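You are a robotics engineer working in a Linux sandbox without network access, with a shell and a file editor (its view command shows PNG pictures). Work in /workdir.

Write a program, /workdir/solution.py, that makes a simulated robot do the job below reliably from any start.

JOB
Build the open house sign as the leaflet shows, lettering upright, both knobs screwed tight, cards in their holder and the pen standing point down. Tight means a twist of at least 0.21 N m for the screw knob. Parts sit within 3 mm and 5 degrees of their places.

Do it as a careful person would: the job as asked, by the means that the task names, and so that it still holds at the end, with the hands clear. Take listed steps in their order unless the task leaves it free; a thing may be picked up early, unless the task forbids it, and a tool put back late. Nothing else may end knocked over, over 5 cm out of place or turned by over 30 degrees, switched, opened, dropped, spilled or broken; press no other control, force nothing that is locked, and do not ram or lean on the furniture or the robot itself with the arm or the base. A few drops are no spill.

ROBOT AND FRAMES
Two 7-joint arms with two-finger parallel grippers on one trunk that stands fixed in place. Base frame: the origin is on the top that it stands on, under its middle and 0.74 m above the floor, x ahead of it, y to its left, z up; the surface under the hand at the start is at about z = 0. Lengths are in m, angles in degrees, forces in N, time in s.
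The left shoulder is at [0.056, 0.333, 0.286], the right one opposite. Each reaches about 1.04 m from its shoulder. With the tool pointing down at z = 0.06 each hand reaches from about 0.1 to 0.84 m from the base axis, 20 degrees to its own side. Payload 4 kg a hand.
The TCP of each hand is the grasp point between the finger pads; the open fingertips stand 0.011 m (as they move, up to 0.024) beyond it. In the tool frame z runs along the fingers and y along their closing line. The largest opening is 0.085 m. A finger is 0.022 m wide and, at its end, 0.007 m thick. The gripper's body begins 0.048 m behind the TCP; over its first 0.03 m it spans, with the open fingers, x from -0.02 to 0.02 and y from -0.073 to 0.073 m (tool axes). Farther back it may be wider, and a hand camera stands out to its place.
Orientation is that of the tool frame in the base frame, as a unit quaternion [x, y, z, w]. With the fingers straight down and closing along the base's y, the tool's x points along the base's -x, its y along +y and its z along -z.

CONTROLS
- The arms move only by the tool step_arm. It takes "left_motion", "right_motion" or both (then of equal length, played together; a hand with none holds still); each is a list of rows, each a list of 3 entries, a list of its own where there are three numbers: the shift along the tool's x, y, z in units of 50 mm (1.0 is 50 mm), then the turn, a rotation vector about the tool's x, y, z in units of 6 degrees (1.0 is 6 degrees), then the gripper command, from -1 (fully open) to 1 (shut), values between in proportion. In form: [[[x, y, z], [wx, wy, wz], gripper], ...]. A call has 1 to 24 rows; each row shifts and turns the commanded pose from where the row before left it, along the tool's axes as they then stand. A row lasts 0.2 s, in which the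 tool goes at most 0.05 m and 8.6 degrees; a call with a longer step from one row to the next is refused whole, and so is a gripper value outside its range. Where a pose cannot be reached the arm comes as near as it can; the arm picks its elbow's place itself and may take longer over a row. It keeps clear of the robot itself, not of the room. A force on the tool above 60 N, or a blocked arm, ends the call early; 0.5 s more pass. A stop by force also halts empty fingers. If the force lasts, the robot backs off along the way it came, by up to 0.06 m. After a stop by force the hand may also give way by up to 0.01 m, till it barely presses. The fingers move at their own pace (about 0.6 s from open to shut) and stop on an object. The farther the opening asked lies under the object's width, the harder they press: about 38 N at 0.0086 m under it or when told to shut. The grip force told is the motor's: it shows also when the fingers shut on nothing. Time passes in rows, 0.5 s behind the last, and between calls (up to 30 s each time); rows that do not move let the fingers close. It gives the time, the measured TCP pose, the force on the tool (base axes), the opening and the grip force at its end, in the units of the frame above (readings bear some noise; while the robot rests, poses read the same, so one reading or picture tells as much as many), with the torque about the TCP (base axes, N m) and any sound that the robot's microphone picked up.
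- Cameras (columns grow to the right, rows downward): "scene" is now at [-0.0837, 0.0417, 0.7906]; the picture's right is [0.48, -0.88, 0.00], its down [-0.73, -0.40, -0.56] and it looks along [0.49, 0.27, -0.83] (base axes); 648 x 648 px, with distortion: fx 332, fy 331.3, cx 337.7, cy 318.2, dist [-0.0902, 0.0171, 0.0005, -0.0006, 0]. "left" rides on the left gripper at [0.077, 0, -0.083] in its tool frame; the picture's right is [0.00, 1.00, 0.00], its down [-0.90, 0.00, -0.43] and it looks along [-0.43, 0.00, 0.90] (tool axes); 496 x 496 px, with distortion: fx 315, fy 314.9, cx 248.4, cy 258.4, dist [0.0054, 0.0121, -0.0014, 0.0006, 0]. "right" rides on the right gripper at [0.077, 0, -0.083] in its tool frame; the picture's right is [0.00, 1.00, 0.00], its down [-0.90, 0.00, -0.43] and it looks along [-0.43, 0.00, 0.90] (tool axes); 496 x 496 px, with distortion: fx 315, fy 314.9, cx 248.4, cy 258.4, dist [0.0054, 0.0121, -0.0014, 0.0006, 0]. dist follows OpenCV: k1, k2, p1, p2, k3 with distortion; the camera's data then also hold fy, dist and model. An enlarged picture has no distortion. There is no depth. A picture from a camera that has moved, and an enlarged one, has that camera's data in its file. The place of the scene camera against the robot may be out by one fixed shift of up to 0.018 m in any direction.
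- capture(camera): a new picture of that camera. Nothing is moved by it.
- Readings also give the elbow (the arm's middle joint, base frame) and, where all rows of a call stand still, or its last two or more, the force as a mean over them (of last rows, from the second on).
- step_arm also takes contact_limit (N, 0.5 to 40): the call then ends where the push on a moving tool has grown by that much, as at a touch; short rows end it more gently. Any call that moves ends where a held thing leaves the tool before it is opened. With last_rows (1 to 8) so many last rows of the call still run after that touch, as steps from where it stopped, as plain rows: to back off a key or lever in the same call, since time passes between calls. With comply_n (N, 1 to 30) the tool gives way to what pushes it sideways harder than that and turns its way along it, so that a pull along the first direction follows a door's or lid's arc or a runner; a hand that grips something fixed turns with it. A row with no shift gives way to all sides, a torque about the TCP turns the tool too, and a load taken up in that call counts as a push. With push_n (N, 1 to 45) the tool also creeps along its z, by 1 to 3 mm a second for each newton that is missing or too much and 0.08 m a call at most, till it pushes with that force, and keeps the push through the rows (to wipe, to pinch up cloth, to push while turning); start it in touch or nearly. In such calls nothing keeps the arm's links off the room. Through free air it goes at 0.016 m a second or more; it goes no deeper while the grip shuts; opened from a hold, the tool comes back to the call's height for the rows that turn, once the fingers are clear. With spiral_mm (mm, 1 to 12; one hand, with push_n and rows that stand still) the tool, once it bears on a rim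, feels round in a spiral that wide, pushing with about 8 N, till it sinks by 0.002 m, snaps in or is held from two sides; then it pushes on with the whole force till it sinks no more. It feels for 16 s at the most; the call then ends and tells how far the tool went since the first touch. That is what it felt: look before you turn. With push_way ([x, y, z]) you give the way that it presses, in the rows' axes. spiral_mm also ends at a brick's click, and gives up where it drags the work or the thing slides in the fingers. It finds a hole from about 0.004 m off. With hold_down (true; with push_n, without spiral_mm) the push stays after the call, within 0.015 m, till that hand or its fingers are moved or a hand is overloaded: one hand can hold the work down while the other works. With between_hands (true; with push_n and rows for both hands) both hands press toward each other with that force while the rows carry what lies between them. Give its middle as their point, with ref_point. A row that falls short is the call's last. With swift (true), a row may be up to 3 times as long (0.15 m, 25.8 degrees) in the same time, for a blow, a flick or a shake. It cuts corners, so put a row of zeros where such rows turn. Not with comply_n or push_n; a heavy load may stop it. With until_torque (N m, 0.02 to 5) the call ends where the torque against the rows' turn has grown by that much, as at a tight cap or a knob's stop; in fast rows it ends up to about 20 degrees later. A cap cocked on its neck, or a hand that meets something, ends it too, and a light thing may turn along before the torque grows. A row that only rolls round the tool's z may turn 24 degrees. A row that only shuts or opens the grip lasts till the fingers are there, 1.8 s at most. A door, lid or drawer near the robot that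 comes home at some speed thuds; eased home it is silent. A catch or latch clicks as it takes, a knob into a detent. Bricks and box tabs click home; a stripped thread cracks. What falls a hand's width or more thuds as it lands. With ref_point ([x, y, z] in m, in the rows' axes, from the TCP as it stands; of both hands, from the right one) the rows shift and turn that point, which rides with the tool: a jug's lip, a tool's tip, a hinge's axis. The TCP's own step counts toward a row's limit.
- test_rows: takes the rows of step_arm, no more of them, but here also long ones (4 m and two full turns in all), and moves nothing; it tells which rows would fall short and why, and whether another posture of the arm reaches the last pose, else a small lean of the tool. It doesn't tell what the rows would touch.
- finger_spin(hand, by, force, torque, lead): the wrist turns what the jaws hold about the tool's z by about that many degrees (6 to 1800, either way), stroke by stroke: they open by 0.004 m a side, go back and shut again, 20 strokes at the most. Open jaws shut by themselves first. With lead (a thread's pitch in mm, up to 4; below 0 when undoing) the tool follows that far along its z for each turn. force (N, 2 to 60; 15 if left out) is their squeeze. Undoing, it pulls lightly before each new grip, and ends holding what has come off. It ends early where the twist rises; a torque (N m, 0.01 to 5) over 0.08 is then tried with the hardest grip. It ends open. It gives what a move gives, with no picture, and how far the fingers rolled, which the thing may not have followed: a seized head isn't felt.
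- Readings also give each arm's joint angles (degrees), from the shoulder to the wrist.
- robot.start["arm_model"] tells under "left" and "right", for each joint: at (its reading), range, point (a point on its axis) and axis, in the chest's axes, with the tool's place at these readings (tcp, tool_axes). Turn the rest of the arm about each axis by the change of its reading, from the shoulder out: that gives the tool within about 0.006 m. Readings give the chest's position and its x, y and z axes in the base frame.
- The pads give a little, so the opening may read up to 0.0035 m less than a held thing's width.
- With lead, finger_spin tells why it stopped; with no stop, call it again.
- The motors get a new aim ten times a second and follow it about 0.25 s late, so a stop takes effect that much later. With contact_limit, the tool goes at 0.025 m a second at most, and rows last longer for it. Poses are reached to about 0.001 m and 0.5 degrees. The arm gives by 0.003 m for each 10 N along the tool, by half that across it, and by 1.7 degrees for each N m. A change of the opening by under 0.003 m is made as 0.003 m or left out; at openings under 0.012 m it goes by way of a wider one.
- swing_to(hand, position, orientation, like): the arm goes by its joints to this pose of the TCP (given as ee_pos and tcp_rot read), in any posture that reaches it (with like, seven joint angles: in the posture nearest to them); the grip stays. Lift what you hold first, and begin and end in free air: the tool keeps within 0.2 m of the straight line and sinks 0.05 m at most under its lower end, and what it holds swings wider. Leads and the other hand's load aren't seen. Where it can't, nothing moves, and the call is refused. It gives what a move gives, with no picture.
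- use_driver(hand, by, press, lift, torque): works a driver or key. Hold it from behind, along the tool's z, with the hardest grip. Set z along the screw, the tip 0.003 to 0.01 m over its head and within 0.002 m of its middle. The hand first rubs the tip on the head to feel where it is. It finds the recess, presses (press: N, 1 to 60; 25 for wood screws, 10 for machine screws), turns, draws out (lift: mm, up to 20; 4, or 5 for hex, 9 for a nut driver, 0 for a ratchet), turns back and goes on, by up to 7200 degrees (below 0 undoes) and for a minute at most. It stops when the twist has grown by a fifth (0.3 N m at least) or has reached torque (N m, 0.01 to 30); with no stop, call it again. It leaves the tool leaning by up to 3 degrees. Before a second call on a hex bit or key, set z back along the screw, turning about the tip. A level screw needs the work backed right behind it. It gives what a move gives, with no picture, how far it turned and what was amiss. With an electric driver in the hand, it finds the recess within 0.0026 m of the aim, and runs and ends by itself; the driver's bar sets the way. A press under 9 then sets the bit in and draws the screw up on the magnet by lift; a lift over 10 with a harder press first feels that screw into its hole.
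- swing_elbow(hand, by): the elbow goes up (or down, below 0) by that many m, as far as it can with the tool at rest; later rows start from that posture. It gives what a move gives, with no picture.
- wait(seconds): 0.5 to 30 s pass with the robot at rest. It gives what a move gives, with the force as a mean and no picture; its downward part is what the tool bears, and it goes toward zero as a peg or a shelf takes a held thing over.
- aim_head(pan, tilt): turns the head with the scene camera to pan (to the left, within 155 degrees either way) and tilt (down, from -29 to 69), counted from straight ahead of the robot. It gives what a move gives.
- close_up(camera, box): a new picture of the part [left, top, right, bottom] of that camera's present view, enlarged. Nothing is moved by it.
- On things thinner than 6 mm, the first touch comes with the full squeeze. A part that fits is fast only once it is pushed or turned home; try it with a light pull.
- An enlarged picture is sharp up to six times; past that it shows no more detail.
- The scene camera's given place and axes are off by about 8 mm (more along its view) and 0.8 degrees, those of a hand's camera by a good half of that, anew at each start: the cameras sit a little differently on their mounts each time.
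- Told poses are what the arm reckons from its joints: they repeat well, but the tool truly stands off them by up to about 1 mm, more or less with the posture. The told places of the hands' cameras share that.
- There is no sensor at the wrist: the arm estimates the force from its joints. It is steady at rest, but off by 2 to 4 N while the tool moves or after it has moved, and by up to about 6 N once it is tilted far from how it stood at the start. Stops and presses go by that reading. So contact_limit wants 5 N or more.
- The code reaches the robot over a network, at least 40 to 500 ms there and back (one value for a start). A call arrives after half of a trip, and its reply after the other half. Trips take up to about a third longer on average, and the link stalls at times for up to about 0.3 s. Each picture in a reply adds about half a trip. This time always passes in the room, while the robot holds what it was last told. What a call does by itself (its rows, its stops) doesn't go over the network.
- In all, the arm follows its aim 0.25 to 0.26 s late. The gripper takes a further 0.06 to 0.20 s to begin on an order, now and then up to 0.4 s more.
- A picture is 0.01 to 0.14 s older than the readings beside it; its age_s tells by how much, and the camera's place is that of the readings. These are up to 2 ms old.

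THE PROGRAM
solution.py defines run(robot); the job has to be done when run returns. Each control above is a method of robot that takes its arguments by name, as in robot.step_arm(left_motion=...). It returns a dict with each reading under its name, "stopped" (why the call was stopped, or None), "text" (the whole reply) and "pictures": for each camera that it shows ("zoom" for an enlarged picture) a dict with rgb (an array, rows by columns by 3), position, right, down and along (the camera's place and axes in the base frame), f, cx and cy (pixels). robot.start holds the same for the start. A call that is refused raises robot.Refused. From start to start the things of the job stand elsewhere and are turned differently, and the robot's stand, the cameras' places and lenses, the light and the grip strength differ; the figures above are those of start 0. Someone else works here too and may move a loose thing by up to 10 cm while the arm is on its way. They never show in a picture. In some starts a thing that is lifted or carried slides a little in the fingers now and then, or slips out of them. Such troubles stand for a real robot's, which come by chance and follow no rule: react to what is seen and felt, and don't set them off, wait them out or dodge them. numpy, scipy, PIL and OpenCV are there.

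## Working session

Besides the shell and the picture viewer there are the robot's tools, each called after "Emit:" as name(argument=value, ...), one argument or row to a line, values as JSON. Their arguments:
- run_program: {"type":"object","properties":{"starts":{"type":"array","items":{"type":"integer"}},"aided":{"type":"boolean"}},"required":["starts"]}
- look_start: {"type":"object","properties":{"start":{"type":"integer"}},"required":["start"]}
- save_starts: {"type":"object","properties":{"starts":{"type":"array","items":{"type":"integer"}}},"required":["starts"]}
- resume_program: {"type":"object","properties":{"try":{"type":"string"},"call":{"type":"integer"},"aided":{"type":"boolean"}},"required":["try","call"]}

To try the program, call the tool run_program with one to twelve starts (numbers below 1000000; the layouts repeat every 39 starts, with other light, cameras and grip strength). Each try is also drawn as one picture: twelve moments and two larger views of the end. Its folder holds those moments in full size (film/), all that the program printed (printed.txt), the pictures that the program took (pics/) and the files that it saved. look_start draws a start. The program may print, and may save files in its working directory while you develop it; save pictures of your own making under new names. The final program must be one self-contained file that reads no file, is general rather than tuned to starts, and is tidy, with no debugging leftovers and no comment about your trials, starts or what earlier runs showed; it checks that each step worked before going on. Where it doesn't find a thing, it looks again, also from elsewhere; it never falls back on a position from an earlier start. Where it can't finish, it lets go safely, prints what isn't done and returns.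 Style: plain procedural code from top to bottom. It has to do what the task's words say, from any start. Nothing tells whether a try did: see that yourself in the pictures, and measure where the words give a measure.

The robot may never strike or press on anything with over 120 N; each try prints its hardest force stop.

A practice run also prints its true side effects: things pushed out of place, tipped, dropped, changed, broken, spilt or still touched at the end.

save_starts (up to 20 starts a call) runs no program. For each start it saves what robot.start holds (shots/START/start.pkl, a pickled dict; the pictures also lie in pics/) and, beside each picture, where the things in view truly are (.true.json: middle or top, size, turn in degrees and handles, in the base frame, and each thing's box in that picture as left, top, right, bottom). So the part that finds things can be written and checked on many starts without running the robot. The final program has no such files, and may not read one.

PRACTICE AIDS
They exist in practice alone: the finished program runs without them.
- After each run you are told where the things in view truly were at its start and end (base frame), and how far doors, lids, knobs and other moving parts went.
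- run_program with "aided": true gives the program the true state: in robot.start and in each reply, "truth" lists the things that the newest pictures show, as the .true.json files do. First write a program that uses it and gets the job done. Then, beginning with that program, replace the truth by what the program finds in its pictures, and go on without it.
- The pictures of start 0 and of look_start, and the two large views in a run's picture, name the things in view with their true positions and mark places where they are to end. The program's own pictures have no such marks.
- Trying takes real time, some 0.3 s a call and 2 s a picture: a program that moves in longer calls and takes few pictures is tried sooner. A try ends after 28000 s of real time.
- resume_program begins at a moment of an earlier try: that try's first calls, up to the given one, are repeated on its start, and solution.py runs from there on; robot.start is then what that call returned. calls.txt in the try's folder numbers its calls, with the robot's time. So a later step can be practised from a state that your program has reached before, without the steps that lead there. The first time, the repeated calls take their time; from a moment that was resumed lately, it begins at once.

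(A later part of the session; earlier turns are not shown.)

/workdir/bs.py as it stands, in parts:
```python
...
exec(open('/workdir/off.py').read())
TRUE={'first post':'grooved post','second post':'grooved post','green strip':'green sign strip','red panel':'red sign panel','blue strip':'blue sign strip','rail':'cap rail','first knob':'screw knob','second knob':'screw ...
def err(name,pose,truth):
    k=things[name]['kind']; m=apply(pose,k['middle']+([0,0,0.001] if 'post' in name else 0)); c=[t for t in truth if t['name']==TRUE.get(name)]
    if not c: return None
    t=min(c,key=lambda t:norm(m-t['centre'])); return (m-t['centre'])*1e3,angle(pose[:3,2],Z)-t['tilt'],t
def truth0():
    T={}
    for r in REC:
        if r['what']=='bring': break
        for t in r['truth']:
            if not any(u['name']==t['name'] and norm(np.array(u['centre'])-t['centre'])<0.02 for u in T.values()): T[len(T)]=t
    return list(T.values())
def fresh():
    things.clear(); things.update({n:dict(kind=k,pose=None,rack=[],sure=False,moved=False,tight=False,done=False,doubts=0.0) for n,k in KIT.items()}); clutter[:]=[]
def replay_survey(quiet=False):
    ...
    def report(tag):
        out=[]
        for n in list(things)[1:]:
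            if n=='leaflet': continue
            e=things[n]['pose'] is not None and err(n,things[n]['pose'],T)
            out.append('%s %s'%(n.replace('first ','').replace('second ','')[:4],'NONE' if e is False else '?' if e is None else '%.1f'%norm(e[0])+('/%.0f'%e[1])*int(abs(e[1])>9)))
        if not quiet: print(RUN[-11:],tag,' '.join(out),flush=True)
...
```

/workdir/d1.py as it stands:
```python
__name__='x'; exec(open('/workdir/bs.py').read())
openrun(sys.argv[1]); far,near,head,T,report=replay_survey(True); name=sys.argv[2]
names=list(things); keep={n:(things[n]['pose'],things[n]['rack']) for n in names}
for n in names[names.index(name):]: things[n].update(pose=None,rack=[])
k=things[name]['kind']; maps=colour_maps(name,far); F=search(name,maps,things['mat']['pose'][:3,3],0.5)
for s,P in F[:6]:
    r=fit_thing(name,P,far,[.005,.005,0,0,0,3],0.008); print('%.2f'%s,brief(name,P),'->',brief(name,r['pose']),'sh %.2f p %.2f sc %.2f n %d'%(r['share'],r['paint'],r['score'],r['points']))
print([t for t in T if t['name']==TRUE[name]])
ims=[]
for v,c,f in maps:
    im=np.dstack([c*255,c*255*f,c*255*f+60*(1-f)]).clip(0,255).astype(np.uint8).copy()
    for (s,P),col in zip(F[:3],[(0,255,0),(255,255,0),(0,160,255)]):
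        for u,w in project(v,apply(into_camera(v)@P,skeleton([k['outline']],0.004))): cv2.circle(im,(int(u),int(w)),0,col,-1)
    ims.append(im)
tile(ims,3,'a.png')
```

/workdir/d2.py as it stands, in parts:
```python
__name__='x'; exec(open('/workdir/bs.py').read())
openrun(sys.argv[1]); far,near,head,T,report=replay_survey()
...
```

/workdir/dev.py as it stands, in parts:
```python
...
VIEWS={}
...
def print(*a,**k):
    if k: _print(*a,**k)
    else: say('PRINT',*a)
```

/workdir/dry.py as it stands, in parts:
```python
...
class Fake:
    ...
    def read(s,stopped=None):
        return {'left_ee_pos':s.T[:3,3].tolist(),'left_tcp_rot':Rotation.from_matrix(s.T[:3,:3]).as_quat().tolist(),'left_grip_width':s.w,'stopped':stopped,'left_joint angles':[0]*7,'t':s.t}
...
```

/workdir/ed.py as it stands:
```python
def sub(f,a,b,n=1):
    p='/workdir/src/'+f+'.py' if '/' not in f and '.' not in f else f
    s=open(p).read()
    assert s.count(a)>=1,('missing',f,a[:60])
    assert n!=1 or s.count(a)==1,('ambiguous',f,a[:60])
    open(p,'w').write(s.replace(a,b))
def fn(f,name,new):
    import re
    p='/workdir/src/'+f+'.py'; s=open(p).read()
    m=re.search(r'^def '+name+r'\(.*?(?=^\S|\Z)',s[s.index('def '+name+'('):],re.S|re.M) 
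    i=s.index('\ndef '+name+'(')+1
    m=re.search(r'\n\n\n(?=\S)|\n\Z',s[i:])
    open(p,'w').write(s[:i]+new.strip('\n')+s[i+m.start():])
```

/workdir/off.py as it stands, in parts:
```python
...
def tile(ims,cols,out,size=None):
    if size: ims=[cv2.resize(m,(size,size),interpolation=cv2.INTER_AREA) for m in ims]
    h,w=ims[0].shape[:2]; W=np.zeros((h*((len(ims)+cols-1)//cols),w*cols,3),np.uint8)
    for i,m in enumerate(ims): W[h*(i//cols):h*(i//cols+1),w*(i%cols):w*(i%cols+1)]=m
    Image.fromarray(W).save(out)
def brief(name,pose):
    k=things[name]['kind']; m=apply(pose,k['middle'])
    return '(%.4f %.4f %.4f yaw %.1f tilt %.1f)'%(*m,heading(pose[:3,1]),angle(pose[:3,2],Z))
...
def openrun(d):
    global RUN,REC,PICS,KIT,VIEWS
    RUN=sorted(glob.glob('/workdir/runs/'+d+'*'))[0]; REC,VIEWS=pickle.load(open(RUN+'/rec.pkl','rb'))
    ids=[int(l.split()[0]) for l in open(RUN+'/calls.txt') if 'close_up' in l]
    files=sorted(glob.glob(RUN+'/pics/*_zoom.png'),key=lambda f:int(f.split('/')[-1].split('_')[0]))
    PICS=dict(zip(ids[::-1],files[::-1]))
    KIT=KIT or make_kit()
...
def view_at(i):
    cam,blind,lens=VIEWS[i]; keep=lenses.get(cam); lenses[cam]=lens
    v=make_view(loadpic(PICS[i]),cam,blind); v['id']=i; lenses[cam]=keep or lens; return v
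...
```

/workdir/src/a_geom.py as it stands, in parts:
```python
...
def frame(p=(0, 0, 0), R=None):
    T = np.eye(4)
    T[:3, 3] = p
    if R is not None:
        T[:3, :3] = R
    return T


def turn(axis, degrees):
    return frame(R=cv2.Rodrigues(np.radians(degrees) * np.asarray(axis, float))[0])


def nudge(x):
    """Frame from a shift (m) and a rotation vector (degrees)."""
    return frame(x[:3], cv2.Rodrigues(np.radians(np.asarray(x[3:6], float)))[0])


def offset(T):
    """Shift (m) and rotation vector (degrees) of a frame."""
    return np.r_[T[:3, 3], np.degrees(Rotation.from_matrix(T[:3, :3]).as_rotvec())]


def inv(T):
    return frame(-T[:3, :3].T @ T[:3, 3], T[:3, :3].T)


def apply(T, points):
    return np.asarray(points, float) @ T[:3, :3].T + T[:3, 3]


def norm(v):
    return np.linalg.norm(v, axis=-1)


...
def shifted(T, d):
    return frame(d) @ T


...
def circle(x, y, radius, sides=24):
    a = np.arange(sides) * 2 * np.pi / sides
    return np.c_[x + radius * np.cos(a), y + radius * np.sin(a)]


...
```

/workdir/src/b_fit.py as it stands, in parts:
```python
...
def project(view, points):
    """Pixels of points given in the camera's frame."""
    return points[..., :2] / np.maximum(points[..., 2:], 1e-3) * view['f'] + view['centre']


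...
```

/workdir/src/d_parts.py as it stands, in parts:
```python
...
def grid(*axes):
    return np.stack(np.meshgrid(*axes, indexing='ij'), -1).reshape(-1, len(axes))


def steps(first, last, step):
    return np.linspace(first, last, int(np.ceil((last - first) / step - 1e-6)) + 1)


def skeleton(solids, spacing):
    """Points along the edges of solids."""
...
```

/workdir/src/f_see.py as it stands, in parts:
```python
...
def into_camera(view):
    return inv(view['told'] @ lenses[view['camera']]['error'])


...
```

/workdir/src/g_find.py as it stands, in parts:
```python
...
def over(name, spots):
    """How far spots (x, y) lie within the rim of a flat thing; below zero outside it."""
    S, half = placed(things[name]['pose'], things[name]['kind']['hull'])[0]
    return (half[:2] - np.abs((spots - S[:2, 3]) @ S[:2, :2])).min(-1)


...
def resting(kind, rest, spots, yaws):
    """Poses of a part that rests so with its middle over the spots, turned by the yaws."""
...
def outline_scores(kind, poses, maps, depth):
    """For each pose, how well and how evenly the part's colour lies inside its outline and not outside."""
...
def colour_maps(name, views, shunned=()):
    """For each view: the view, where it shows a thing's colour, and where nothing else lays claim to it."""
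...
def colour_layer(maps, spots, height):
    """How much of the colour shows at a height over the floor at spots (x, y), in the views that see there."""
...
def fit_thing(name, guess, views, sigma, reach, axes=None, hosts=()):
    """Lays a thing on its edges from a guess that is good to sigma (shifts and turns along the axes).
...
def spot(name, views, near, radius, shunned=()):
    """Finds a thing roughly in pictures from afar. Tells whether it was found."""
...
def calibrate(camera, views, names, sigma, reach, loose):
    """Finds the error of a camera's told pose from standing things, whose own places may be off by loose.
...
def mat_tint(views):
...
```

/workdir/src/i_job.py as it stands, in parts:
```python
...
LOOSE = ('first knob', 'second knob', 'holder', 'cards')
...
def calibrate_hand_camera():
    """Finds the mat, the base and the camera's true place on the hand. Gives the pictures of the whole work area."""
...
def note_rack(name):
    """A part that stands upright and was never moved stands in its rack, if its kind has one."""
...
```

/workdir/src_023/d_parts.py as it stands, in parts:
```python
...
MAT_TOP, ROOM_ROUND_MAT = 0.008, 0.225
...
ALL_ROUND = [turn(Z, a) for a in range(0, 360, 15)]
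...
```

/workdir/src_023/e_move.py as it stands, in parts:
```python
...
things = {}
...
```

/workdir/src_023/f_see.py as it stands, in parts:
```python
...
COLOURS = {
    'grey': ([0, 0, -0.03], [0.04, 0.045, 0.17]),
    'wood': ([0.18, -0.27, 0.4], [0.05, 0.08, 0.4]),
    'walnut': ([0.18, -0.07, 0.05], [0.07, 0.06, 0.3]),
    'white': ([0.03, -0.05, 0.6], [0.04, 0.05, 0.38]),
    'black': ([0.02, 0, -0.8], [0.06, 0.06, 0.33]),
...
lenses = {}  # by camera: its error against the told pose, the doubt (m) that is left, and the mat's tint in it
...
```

View /workdir/a.png

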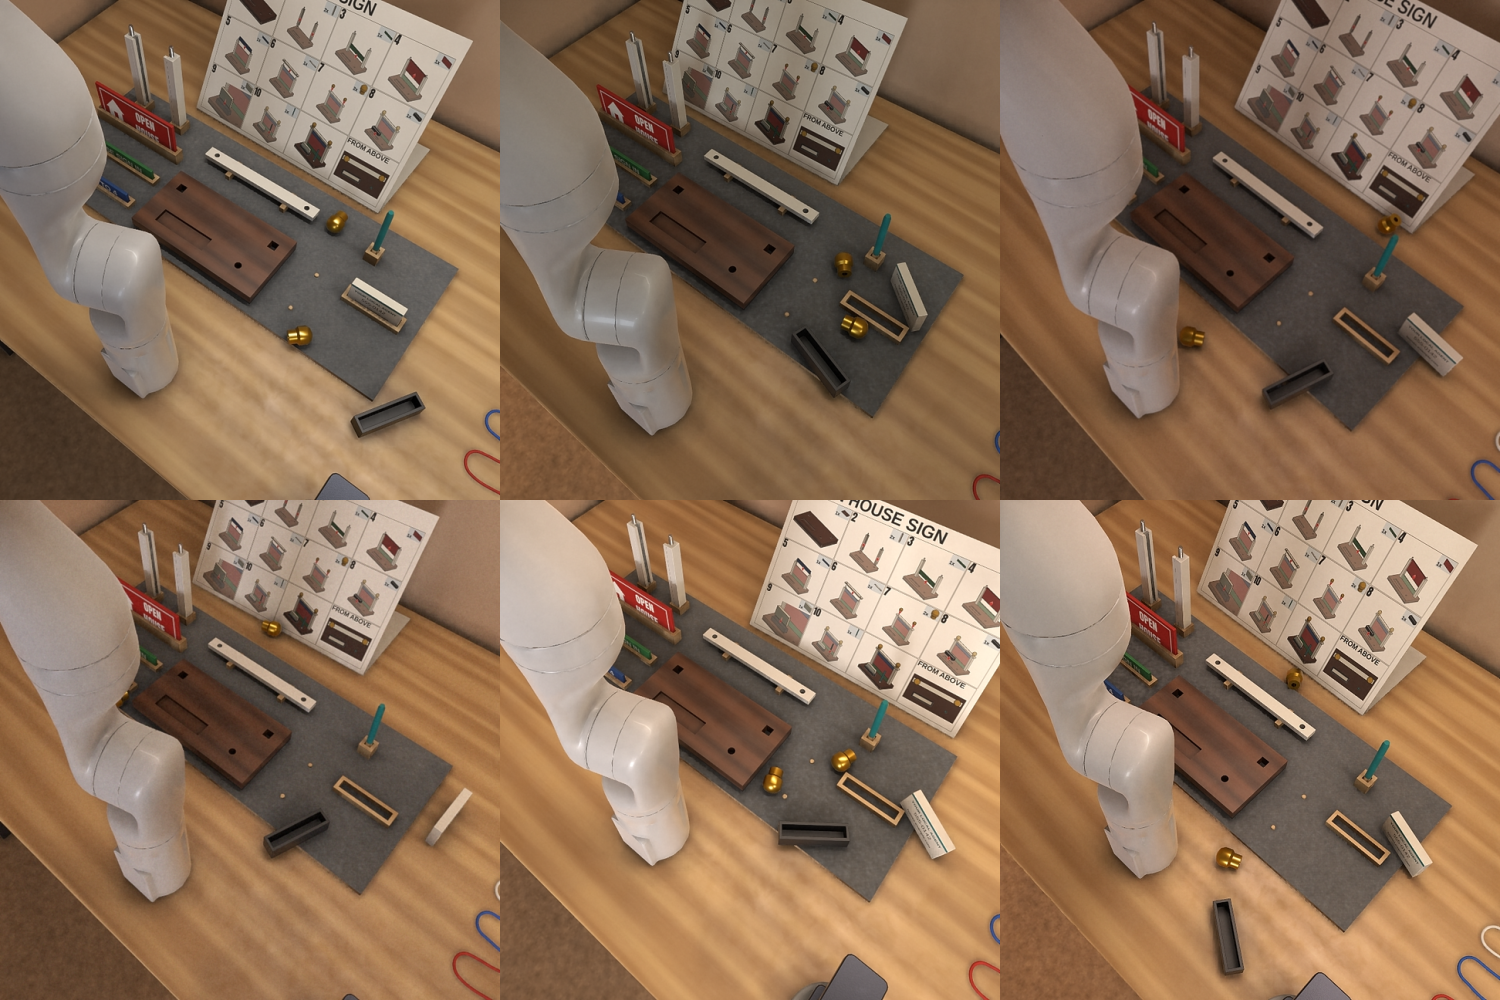

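```bash
cd /workdir && sed -i "s/print(\[t for t in T if t\['name'\]==TRUE\[name\]\])/print([t for t in T if t['name']==TRUE.get(name,'sign leaflet')])/" d1.py && python d1.py 023_start7 leaflet; cp a.png b.png;  python d1.py 021_start6 leaflet
```

```text
0.39 (0.4957 0.4168 0.1334 yaw 92.7 tilt 31.0) -> (0.4970 0.4146 0.1334 yaw 93.1 tilt 31.0) sh 0.19 p 0.34 sc 0.29 n 472
0.37 (0.4890 0.3502 0.1414 yaw 90.0 tilt 31.0) -> (0.4885 0.3508 0.1414 yaw 90.0 tilt 31.0) sh 0.15 p 0.37 sc 0.26 n 497
0.34 (0.0357 0.6435 0.1334 yaw 90.0 tilt 31.0) -> (0.0354 0.6434 0.1334 yaw 90.0 tilt 31.0) sh 0.14 p 0.52 sc 0.28 n 204
0.27 (0.7024 0.5502 0.1334 yaw -98.1 tilt 31.0) -> (0.7036 0.5500 0.1334 yaw -98.9 tilt 31.0) sh 0.17 p 0.98 sc 0.45 n 161
0.26 (0.7157 0.3702 0.1334 yaw -70.8 tilt 31.0) -> (0.7163 0.3703 0.1334 yaw -70.7 tilt 31.0) sh 0.22 p 0.83 sc 0.45 n 199
0.20 (0.0290 0.8702 0.1334 yaw 84.5 tilt 31.0) -> (0.0299 0.8700 0.1334 yaw 84.8 tilt 31.0) sh 0.12 p 0.64 sc 0.30 n 114
[{'name': 'sign leaflet', 'centre': [0.614, 0.402, 0.133], 'size': [0.42, 0.193, 0.265], 'yaw': -91.0, 'tilt': 0, 'foot_top_z': [0.0, 0.265]}]
0.40 (0.7153 0.3074 0.1334 yaw -92.7 tilt 31.0) -> (0.7144 0.3075 0.1334 yaw -92.5 tilt 31.0) sh 0.37 p 0.76 sc 0.57 n 259
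0.38 (0.7086 0.1607 0.1334 yaw -92.7 tilt 31.0) -> (0.7078 0.1608 0.1334 yaw -92.5 tilt 31.0) sh 0.27 p 0.66 sc 0.44 n 171
0.38 (0.7086 0.1607 0.1334 yaw -92.7 tilt 31.0) -> (0.7078 0.1608 0.1334 yaw -92.5 tilt 31.0) sh 0.27 p 0.66 sc 0.44 n 171
0.29 (0.6153 0.5807 0.1334 yaw -114.5 tilt 31.0) -> (0.6154 0.5811 0.1334 yaw -114.1 tilt 31.0) sh 0.33 p 0.80 sc 0.55 n 223
0.21 (0.5353 0.7007 0.1334 yaw -40.8 tilt 31.0) -> (0.5349 0.7010 0.1334 yaw -41.0 tilt 31.0) sh 0.18 p 0.58 sc 0.35 n 275
0.20 (0.7019 0.4474 0.1334 yaw -79.0 tilt 31.0) -> (0.7030 0.4452 0.1334 yaw -77.6 tilt 31.0) sh 0.25 p 0.95 sc 0.51 n 202
[]
```

View /workdir/b.png

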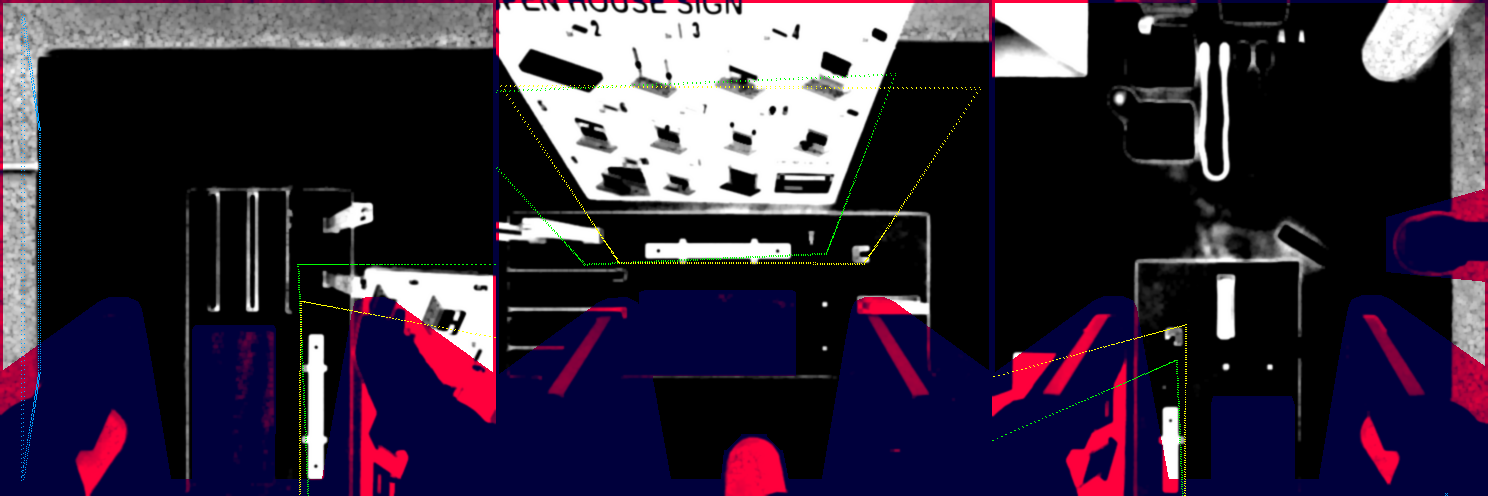

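```bash
cd /workdir && python - <<'E'
from ed import *
fn('g_find','search','''
def search(name, maps, near, radius):
    """The likeliest poses of a thing that rests within a radius of a spot, with their scores; the best first."""
    kind = things[name]['kind']
    S, half = kind['outline']
    step = np.clip(np.median(half) / 3, 0.003, 0.015)
    yaw_step = min(np.degrees(1.5 * step / half.max()), 15)
    ticks, around = (step * np.arange(-int(r / step) - 3, int(r / step) + 4) for r in (radius, norm(half)))
    spots, cells = near[:2] + grid(ticks, ticks), grid(around, around, [0])
    allowed = name == 'mat' or (norm(spots) > 0.075) & (over('mat', spots) > -ROOM_ROUND_MAT)
    found = []
    for rest in kind['lies']:
        box = resting(kind, rest, np.full((1, 2), 9.0), np.zeros(1))[0] @ S
        tall = np.abs(box[2, :3]) @ half
        rises = tall * np.array([-0.7, 0, 0.7] if tall > 0.016 else [0])
        layers = [colour_layer(maps, spots, box[2, 3] + rise).reshape(len(ticks), -1) for rise in rises]
        trials = []
        for yaw in np.arange(0, 360 if rest[2, 2] < 0.99 else 1 if kind['twins'] is ALL_ROUND else 180, yaw_step):
            hint = 0
            for rise, layer in zip(rises, layers):
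                outside = (np.abs((cells + rise * Z) @ (turn(Z, yaw) @ box)[:3, :3]) - half).max(1) / step
                inside, ring = outside < 0.5, (outside > 0.5) & (outside < 2.5)
                kernel = np.float32(inside / inside.sum() - 0.4 * ring / ring.sum()).reshape(len(around), -1)
                hint = hint + cv2.filter2D(layer, -1, kernel).ravel() * allowed / len(rises)
            trials.append(np.c_[spots, np.full(len(spots), yaw), hint][hint > 0.1])
        trials = np.vstack(trials)
        trials = trials[np.argsort(-trials[:, 3])[:20000], :3]
        if not len(trials):
            continue
        merits = outline_scores(kind, resting(kind, rest, trials[:, :2], trials[:, 2]), maps, step)
        while merits.max() > 0.03 and sum(each[2] is rest for each in found) < 4:
            top = trials[np.argmax(merits)]
            merits[norm(trials[:, :2] - top[:2]) < max(half.max() / 2, 0.02)] = 0
            for wide in (1.5, 0.5):
                close = top + grid(*[np.linspace(-wide, wide, 7)] * 3) * [step, step, yaw_step]
                poses = resting(kind, rest, close[:, :2], close[:, 2])
                scores = outline_scores(kind, poses, maps, 0.75 * step)
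                top = close[np.argmax(scores)]
            found.append((scores.max(), poses[np.argmax(scores)], rest))
    return sorted((each[:2] for each in found), key=lambda each: -each[0])
''')
E
cat > bs.sh <<'E'
#!/bin/sh
# runs a benchmark script on two cores: bs.sh script.py runs...
s=$1; shift
[ $# = 0 ] && set -- $(ls runs | grep -E '^02[13]_')
printf '%s\n' "$@" | OMP_NUM_THREADS=1 OPENBLAS_NUM_THREADS=1 xargs -P2 -n1 python $s
E
chmod +x bs.sh; sed -i "s/if n=='leaflet': continue//; s/'base':'sign base'}/'base':'sign base','leaflet':'sign leaflet'}/" bs.py; time ./bs.sh bs.py
```

```text
/021_start3  base ? leaf ? rail 0.8 post 0.8 post 4.7 red  3.3 gree 3.0 blue 2.4 pen 0.9 knob 5.5/-90 knob 3.7/-90 hold 4.4 card 0.9
/021_start0  base ? leaf ? rail 0.7 post 1.8 post 1.6 red  4.2 gree 1.8 blue 4.8 pen 1.9 knob 4.7/-90 knob 3.8/-90 hold 51.4/83 card 2.0
/021_start4  base ? leaf ? rail 1.3 post 2.3 post 4.5 red  3.5 gree 4.7 blue 3.3 pen 0.8 knob 7.1/-90 knob 6.2/-90 hold 5.1 card 1.2
/021_start6  base ? leaf ? rail 0.4 post 280.0/90 post 1.1 red  5.5 gree 2.3 blue 3.1 pen 0.9 knob 5.0/-90 knob 5.9/-90 hold 0.6 card 0.8
/023_start0  base 1.2 leaf 24.3/31 rail 2.1 post 1.6 post 0.7 red  1.4 gree 2.7 blue 4.6 pen 2.1 knob 4.7/-90 knob 4.4/-90 hold 51.5/83 card 2.0
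023_start40  base 0.7 leaf 16.1/31 rail 1.2 post 0.8 post 3.3 red  5.4 gree 0.3 blue 0.7 pen 0.4 knob 1.2/-157 knob 5.4/-90 hold 7.1 card 1.0
023_start41  base 0.9 leaf 17.1/31 rail 1.3 post 0.6 post 3.0 red  5.2 gree 0.8 blue 2.3 pen 1.2 knob 4.1/-90 knob 4.6/-90 hold 5.3 card 6.3
023_start51  base 0.5 leaf 22.5/31 rail 1.7 post 2.8 post 4.4 red  6.9 gree 4.2 blue 3.4 pen 1.1 knob 5.6/-90 knob 3.3/-123 hold 5.2 card 1.6
023_start54  base 0.7 leaf 20.6/31 rail 1.1 post 1.8 post 0.9 red  6.2 gree 1.2 blue 1.6 pen 0.8 knob 5.5/-90 knob 6.9/-90 hold 4.8/-25 card 5.2
023_start55  base 0.8 leaf 23.3/31 rail 0.3 post 1.6 post 1.5 red  5.5 gree 1.6 blue 2.3 pen 0.9 knob 6.0/-90 knob 2.9/-99 hold 7.0/-16 card 1.0
023_start59  base 0.9 leaf 19.2/31 rail 0.5 post 1.1 post 0.5 red  4.5 gree 2.5 blue 1.7 pen 0.1 knob 4.9/-90 knob 6.4/-90 hold 0.9 card 130.2/90
023_start64  base 0.7 leaf 25.1/31 rail 1.1 post 0.4 post 0.6 red  9.8 gree 1.3 blue 3.7 pen 1.3 knob 5.3/-90 knob 7.7/-90 hold 319.9 card 7.8/-10
023_start66  base 0.5 leaf 24.7/31 rail 0.4 post 0.7 post 1.1 red  7.2 gree 0.8 blue 2.2 pen 0.9 knob 6.1/-99 knob 5.1/-90 hold 1.3 card 1.3
023_start67  base 0.5 leaf 22.3/31 rail 0.5 post 0.4 post 0.3 red  4.0 gree 3.2 blue 2.9 pen 1.7 knob 4.6/-90 knob 9.9/-90 hold 1.4 card 1.2
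/023_start7  base 0.7 leaf 23.2/31 rail 1.8 post 0.7 post 0.9 red  0.5 gree 1.0 blue 0.8 pen 0.9 knob 4.8/-90 knob 4.5/-90 hold 0.3 card 0.7
023_start72  base 0.5 leaf 20.7/31 rail 0.6 post 1.5 post 1.6 red  6.0 gree 2.1 blue 1.7 pen 0.4 knob 5.3/-90 knob 4.2/-90 hold 4.1 card 1.0
real	1m22.905s
user	2m41.945s
sys	0m1.844s
```

```bash
cd /workdir && python - <<'E'
from ed import *
fn('g_find','calibrate_from_afar','''
def calibrate_from_afar(view):
    """Calibrates a camera that may be far off, from a picture of the base. Tells whether that worked."""
    camera, trials = view['camera'], []
    for shift in grid(*[steps(-0.04, 0.04, 0.01)] * 2, [0]):
        lenses[camera]['error'] = frame(shift)
        trials.append((calibrate(camera, [view], ['base'], 0.01, 0.009, 0), lenses[camera]['error']))
    share, lenses[camera]['error'] = max(trials, key=lambda trial: trial[0])
    return share > 0.5
''')
E
cat > bs2.py <<'E'
__name__='x'; exec(open('/workdir/bs.py').read())
openrun(sys.argv[1]); ids=sorted(VIEWS); fresh(); T=truth0()
far=[view_at(i) for i in ids[:3]]; near=[view_at(i) for i in ids[3:6]]; head=[view_at(i) for i in ids[6:8]]
look_around=lambda n:far
calibrate_hand_camera()
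RACKED=['rail','first post','second post','red panel','green strip','blue strip','pen']
def report(tag):
    out=[]
    for n in list(things)[1:]:
        if n=='leaflet' or things[n]['pose'] is None: continue
        e=err(n,things[n]['pose'],T)
        out.append('%s %s'%(n.replace('first ','').replace('second ','')[:4],'?' if e is None else '%.1f'%norm(e[0])+('/%.0f'%e[1])*int(abs(e[1])>9 and 'knob' not in n)))
    print(RUN[-11:],tag,' '.join(out),flush=True)
def herr():
    # head error at test points against the truth, by fitting with true places
    return offset(lenses['scene']['error'])*[1e3,1e3,1e3,1,1,1]
spot('leaflet',far,things['mat']['pose'][:3,3],0.5)
calibrate('left',near+far,['base'],0.003,0.004,0.003)
calibrate('left',near+far,['mat','base'],0.002,0.001,0.002)
lenses['scene']=dict(error=np.eye(4),doubt=0.015,tint=None); lenses['scene']['tint']=mat_tint(head[:1])
for v in head: v.pop('walnut',None)
ok=calibrate_from_afar(head[1]); e0=herr()
s1=calibrate('scene',head,['base','mat'],0.015,0.008,0); e1=herr()
lenses['scene']['tint']=mat_tint(head[:1])
for v in head: [v.pop(c,None) for c in COLOURS]
views=far+head[:1]
for n in ['leaflet']+RACKED: spot(n,views,things['mat']['pose'][:3,3],0.5); note_rack(n)
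names=['base']+[n for n in RACKED if things[n]['pose'] is not None]
s2=calibrate('scene',near+far+head,names,0.008,0.006,0.003); e2=herr()
s3=calibrate('scene',near+far+head,names,0.004,0.002,0.002); e3=herr()
for n in LOOSE: spot(n,views,things['mat']['pose'][:3,3],0.5)
report('')
# reference: the head's error from true places
keep=lenses['scene']['error']
for n in names:
    e=err(n,things[n]['pose'],T)
    if e: things[n]['pose']=shifted(things[n]['pose'],-e[0]*1e-3*[1,1,0])
calibrate('scene',head,names,0.01,0.002,0); ref=lenses['scene']['error']
B=things['base']['pose']; P=apply(B,[[0,0,0],[.035,.098,.17],[.035,-.098,.17],[0,-.3,0]])
def miss(E):
    a=apply(inv(head[0]['told']@E),P); b=apply(inv(head[0]['told']@ref),P); return (norm(a[:,:2]/a[:,2:]-b[:,:2]/b[:,2:])*b[:,2]*1e3).round(1)
print('     ',ok,'%.2f %.2f %.2f'%(s1,s2,s3),'first',miss(nudge(e1*[1e-3,1e-3,1e-3,1,1,1])),'final',miss(keep),e3.round(1))
E
time ./bs.sh bs2.py
```

```text
/021_start0  base ? rail 0.6 post 0.7 post 0.8 red  3.7 gree 2.6 blue 4.5 pen 1.5 knob 4.6 knob 4.2 hold 7.5 card 1.2
      True 0.82 0.83 0.83 first [0.2 0.4 0.5 0.2] final [0.2 0.3 0.3 0.1] [ 4.5 -7.7 -9.9 -0.  -0.3  0.6]
/021_start3  base ? rail 0.3 post 0.2 post 0.5 red  7.9 gree 3.4 blue 0.7 pen 0.5 knob 5.4 knob 3.7 hold 6.5 card 0.5
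      True 0.77 0.72 0.73 first [0.1 0.8 0.9 0.3] final [0.1 0.3 0.3 0.1] [ 3.  -7.  11.  -0.4 -0.   0.8]
/021_start6  base ? rail 0.3 post 3.8 post 1.2 red  6.5 gree 2.0 blue 2.0 pen 0.4 knob 3.8 knob 5.7 hold 0.4 card 0.7
/021_start4  base ? rail 0.6 post 1.4 post 1.2 red  8.6 gree 4.4 blue 0.4 pen 0.1 knob 5.7 knob 5.1 hold 4.5 card 0.6
      True 0.69 0.86 0.87 first [1.3 3.4 1.5 2.7] final [0.2 0.7 0.5 0.5] [  5.2 -16.5  14.   -0.1  -0.1   0.1]
      True 0.78 0.77 0.77 first [0.1 0.9 0.4 0.7] final [0.2 0.3 0.2 0.5] [12.   4.3 -1.1 -0.6  0.6 -0.2]
/023_start0  base 0.7 rail 0.8 post 1.0 post 1.0 red  3.2 gree 2.8 blue 4.6 pen 1.5 knob 6.0 knob 3.8 hold 6.9 card 1.2
      True 0.82 0.84 0.84 first [0.7 1.2 1.2 0.6] final [0.7 0.9 0.8 0.6] [  4.4  -8.  -10.1  -0.1  -0.3   0.5]
023_start40  base 0.7 rail 0.9 post 0.8 post 0.9 red  6.2 gree 1.4 blue 1.4 pen 0.3 knob 1.2 knob 7.6 hold 7.1 card 0.7
      True 0.79 0.84 0.84 first [1.  0.8 0.7 0.5] final [0.7 0.4 0.2 0.5] [-2.5 -9.   1.1  0.3 -0.6  0.2]
023_start41  base 0.7 rail 0.6 post 0.4 post 0.4 red  6.7 gree 0.9 blue 1.5 pen 0.6 knob 4.3 knob 3.9 hold 5.4 card 4.1
023_start51  base 0.3 rail 0.4 post 1.1 post 1.2 red  6.9 gree 4.3 blue 1.1 pen 0.5 knob 2.0 knob 3.9 hold 5.2 card 0.6
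      True 0.85 0.82 0.82 first [0.7 0.5 0.5 0.9] final [0.7 0.6 0.6 0.6] [-13.7   5.5  16.2   0.    0.6  -1. ]
      True 0.81 0.77 0.77 first [0.1 1.  0.7 0.3] final [0.3 0.5 0.5 0.1] [ 2.8  5.   1.6  0.7 -0.2  0.1]
023_start54  base 0.6 rail 0.6 post 0.4 post 0.9 red  7.0 gree 0.8 blue 0.8 pen 0.4 knob 5.3 knob 8.1 hold 7.0/-25 card 5.5
023_start55  base 0.9 rail 1.0 post 1.3 post 1.2 red  5.9 gree 1.8 blue 1.4 pen 1.0 knob 5.0 knob 5.9 hold 7.6/-16 card 0.8
      True 0.79 0.76 0.76 first [0.3 1.1 1.3 0.9] final [0.5 0.9 1.  0.6] [-2.5 -0.6 13.5 -0.4  0.2 -0.3]
      True 0.81 0.86 0.86 first [0.4 1.5 2.  1.3] final [0.8 1.3 1.3 0.9] [ 1.7  4.8  2.7  0.1 -0.2  0. ]
023_start59  base 0.3 rail 0.5 post 0.7 post 1.3 red  5.2 gree 0.1 blue 0.5 pen 1.0 knob 8.0 knob 4.5 hold 1.0 card 130.8/90
      True 0.78 0.84 0.84 first [0.5 1.  1.1 0.3] final [0.3 0.4 0.4 0.3] [ -4.6   6.2 -31.8   0.   -0.   -0.5]
023_start64  base 0.6 rail 0.7 post 0.5 post 1.0 red  6.7 gree 2.4 blue 3.8 pen 1.0 knob 4.9 knob 8.1 hold 7.1 card 7.7/-10
      True 0.82 0.86 0.86 first [0.8 1.2 1.1 0.5] final [0.7 0.8 0.7 0.5] [-1.  -2.9  9.2 -0.7  0.1  0.1]
023_start66  base 0.4 rail 0.3 post 0.4 post 0.5 red  3.7 gree 1.4 blue 3.0 pen 0.6 knob 4.8 knob 6.9 hold 5.5 card 0.9
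      True 0.82 0.75 0.75 first [0.5 1.1 1.3 0.6] final [0.4 0.7 0.7 0.3] [ 1.8 -2.1 -0.4  0.5  0.1 -0.3]
023_start67  base 0.4 rail 0.5 post 0.9 post 0.6 red  0.5 gree 2.6 blue 3.6 pen 0.8 knob 3.8 knob 6.2 hold 0.2 card 0.6
      True 0.84 0.82 0.82 first [0.2 1.3 1.3 0.2] final [0.4 0.7 0.8 0.7] [  4.2  11.7 -13.6   0.6  -0.4   0.6]
023_start72  base 0.3 rail 0.2 post 0.4 post 0.6 red  5.9 gree 3.6 blue 0.7 pen 0.4 knob 5.7 knob 3.9 hold 4.6 card 0.9
      True 0.82 0.81 0.81 first [0.3 0.9 0.8 0.3] final [0.3 0.4 0.5 0.2] [ -8.2 -11.4  19.6  -0.4   0.    0.6]
/023_start7  base 0.5 rail 0.6 post 0.4 post 0.6 red  0.7 gree 1.7 blue 1.4 pen 0.3 knob 3.7 knob 5.2 hold 0.4 card 245.0/90
      True 0.80 0.73 0.73 first [0.4 0.2 0.2 0.6] final [0.4 0.3 0.3 0.5] [-0.1 -0.9  1.5 -0.5  0.2  0.1]
real	2m14.016s
user	4m23.191s
sys	0m2.199s
```

```bash
cd /workdir && cat >> bs2.py <<'E'
if len(sys.argv)>2:
    name=sys.argv[2]; things[name].update(pose=None)
    k=things[name]['kind']; maps=colour_maps(name,views); F=search(name,maps,things['mat']['pose'][:3,3],0.5)
    for s,P in F[:6]:
        r=fit_thing(name,P,views,[.005,.005,0,0,0,3],0.006); print('%.2f'%s,brief(name,P),'->',brief(name,r['pose']),'sh %.2f p %.2f sc %.2f n %d'%(r['share'],r['paint'],r['score'],r['points']))
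    print([t for t in T if t['name']==TRUE[name]])
    ims=[]
    for v,c,f in maps:
        im=np.dstack([c*255,c*255*f,c*255*f+60*(1-f)]).clip(0,255).astype(np.uint8).copy()
        for (s,P),col in zip(F[:3],[(0,255,0),(255,255,0),(0,160,255)]):
            for u,w in project(v,apply(into_camera(v)@P,skeleton([k['outline']],0.004))): cv2.circle(im,(int(u),int(w)),0,col,-1)
        ims.append(im)
    tile(ims,4,sys.argv[3],450)
E
python bs2.py 023_start7 cards a.png & python bs2.py 023_start59 cards b.png; wait; python bs2.py 023_start40 holder c.png
```

```text
023_start59  base 0.3 rail 0.5 post 0.7 post 1.3 red  5.2 gree 0.1 blue 0.5 pen 1.0 knob 8.0 knob 4.5 hold 1.0 card 130.8/90
/023_start7  base 0.5 rail 0.6 post 0.4 post 0.6 red  0.7 gree 1.7 blue 1.4 pen 0.3 knob 3.7 knob 5.2 hold 0.4 card 245.0/90
      True 0.78 0.84 0.84 first [0.5 1.  1.1 0.3] final [0.3 0.4 0.4 0.3] [ -4.6   6.2 -31.8   0.   -0.   -0.5]
0.63 (0.3737 -0.0862 0.0445 yaw 102.5 tilt 90.0) -> (0.3734 -0.0857 0.0445 yaw 102.6 tilt 90.0) sh 0.29 p 0.50 sc 0.38 n 59
0.54 (0.3383 -0.0919 0.0445 yaw 90.0 tilt 90.0) -> (0.3379 -0.0941 0.0445 yaw 90.6 tilt 90.0) sh 0.26 p 0.38 sc 0.33 n 65
0.49 (0.3935 0.0385 0.0255 yaw 180.0 tilt 0.0) -> (0.3944 0.0415 0.0255 yaw 177.6 tilt 0.0) sh 0.82 p 0.92 sc 1.03 n 203
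0.44 (0.6443 0.3076 0.0255 yaw 180.0 tilt 0.0) -> (0.6448 0.3071 0.0255 yaw -180.0 tilt 0.0) sh 0.33 p 0.85 sc 0.51 n 60
0.43 (0.6528 0.3076 0.0255 yaw 180.0 tilt 0.0) -> (0.6526 0.3071 0.0255 yaw -179.4 tilt 0.0) sh 0.32 p 0.85 sc 0.51 n 61
0.34 (0.6868 0.3289 0.0070 yaw 7.5 tilt 90.0) -> (0.6866 0.3288 0.0070 yaw 7.6 tilt 90.0) sh 0.30 p 0.67 sc 0.42 n 42
[{'name': 'business card pack', 'centre': [0.395, 0.042, 0.026], 'size': [0.089, 0.014, 0.051], 'yaw': 177.0, 'tilt': 0, 'foot_top_z': [0.0, 0.051]}]
      True 0.80 0.73 0.73 first [0.4 0.2 0.2 0.6] final [0.4 0.3 0.3 0.5] [-0.1 -0.9  1.5 -0.5  0.2  0.1]
0.72 (0.3757 -0.1369 0.0445 yaw -77.5 tilt 90.0) -> (0.3767 -0.1370 0.0445 yaw -77.4 tilt 90.0) sh 0.32 p 0.56 sc 0.41 n 50
0.56 (0.3374 0.1082 0.0335 yaw 95.0 tilt 0.0) -> (0.3402 0.1051 0.0335 yaw 90.4 tilt 0.0) sh 0.78 p 0.85 sc 0.97 n 180
0.48 (0.3757 -0.1355 0.0255 yaw 102.5 tilt 0.0) -> (0.3776 -0.1356 0.0255 yaw 102.5 tilt 0.0) sh 0.24 p 0.37 sc 0.31 n 71
0.45 (0.5995 0.1946 0.0255 yaw 177.5 tilt 0.0) -> (0.5994 0.1947 0.0255 yaw 177.8 tilt 0.0) sh 0.23 p 0.82 sc 0.42 n 57
0.45 (0.5995 0.1946 0.0255 yaw 177.5 tilt 0.0) -> (0.5994 0.1947 0.0255 yaw 177.8 tilt 0.0) sh 0.23 p 0.82 sc 0.42 n 57
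0.40 (0.3544 -0.1185 0.0445 yaw -15.0 tilt 90.0) -> (0.3543 -0.1179 0.0445 yaw -14.9 tilt 90.0) sh 0.12 p 0.34 sc 0.20 n 60
[{'name': 'business card pack', 'centre': [0.34, 0.105, 0.034], 'size': [0.089, 0.014, 0.051], 'yaw': -90.0, 'tilt': 0, 'foot_top_z': [0.008, 0.059]}]
023_start40  base 0.7 rail 0.9 post 0.8 post 0.9 red  6.2 gree 1.4 blue 1.4 pen 0.3 knob 1.2 knob 7.6 hold 7.1 card 0.7
      True 0.79 0.84 0.84 first [1.  0.8 0.7 0.5] final [0.7 0.4 0.2 0.5] [-2.5 -9.   1.1  0.3 -0.6  0.2]
0.39 (0.2053 0.1732 0.0140 yaw 159.5 tilt 0.0) -> (0.2053 0.1746 0.0140 yaw 159.1 tilt 0.0) sh 0.53 p 0.52 sc 0.75 n 213
0.21 (0.1812 0.1818 0.0140 yaw 159.5 tilt 0.0) -> (0.1830 0.1823 0.0140 yaw 158.4 tilt 0.0) sh 0.36 p 0.39 sc 0.54 n 194
0.18 (0.2255 0.1639 0.0220 yaw 159.5 tilt 0.0) -> (0.2261 0.1643 0.0220 yaw 158.1 tilt 0.0) sh 0.33 p 0.37 sc 0.52 n 222
0.17 (0.1843 0.1818 0.0500 yaw -14.7 tilt 90.0) -> (0.1825 0.1813 0.0500 yaw -15.3 tilt 90.0) sh 0.28 p 0.48 sc 0.39 n 134
0.17 (0.1563 0.1896 0.0140 yaw 163.5 tilt 0.0) -> (0.1566 0.1907 0.0140 yaw 163.7 tilt 0.0) sh 0.33 p 0.36 sc 0.51 n 179
0.17 (0.2356 0.1561 0.0580 yaw -153.7 tilt 90.0) -> (0.2375 0.1560 0.0580 yaw -153.6 tilt 90.0) sh 0.28 p 0.47 sc 0.39 n 139
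[{'name': 'card holder', 'centre': [0.207, 0.175, 0.021], 'size': [0.1, 0.026, 0.028], 'yaw': -19.0, 'tilt': 8, 'foot_top_z': [0.0, 0.042]}]
```

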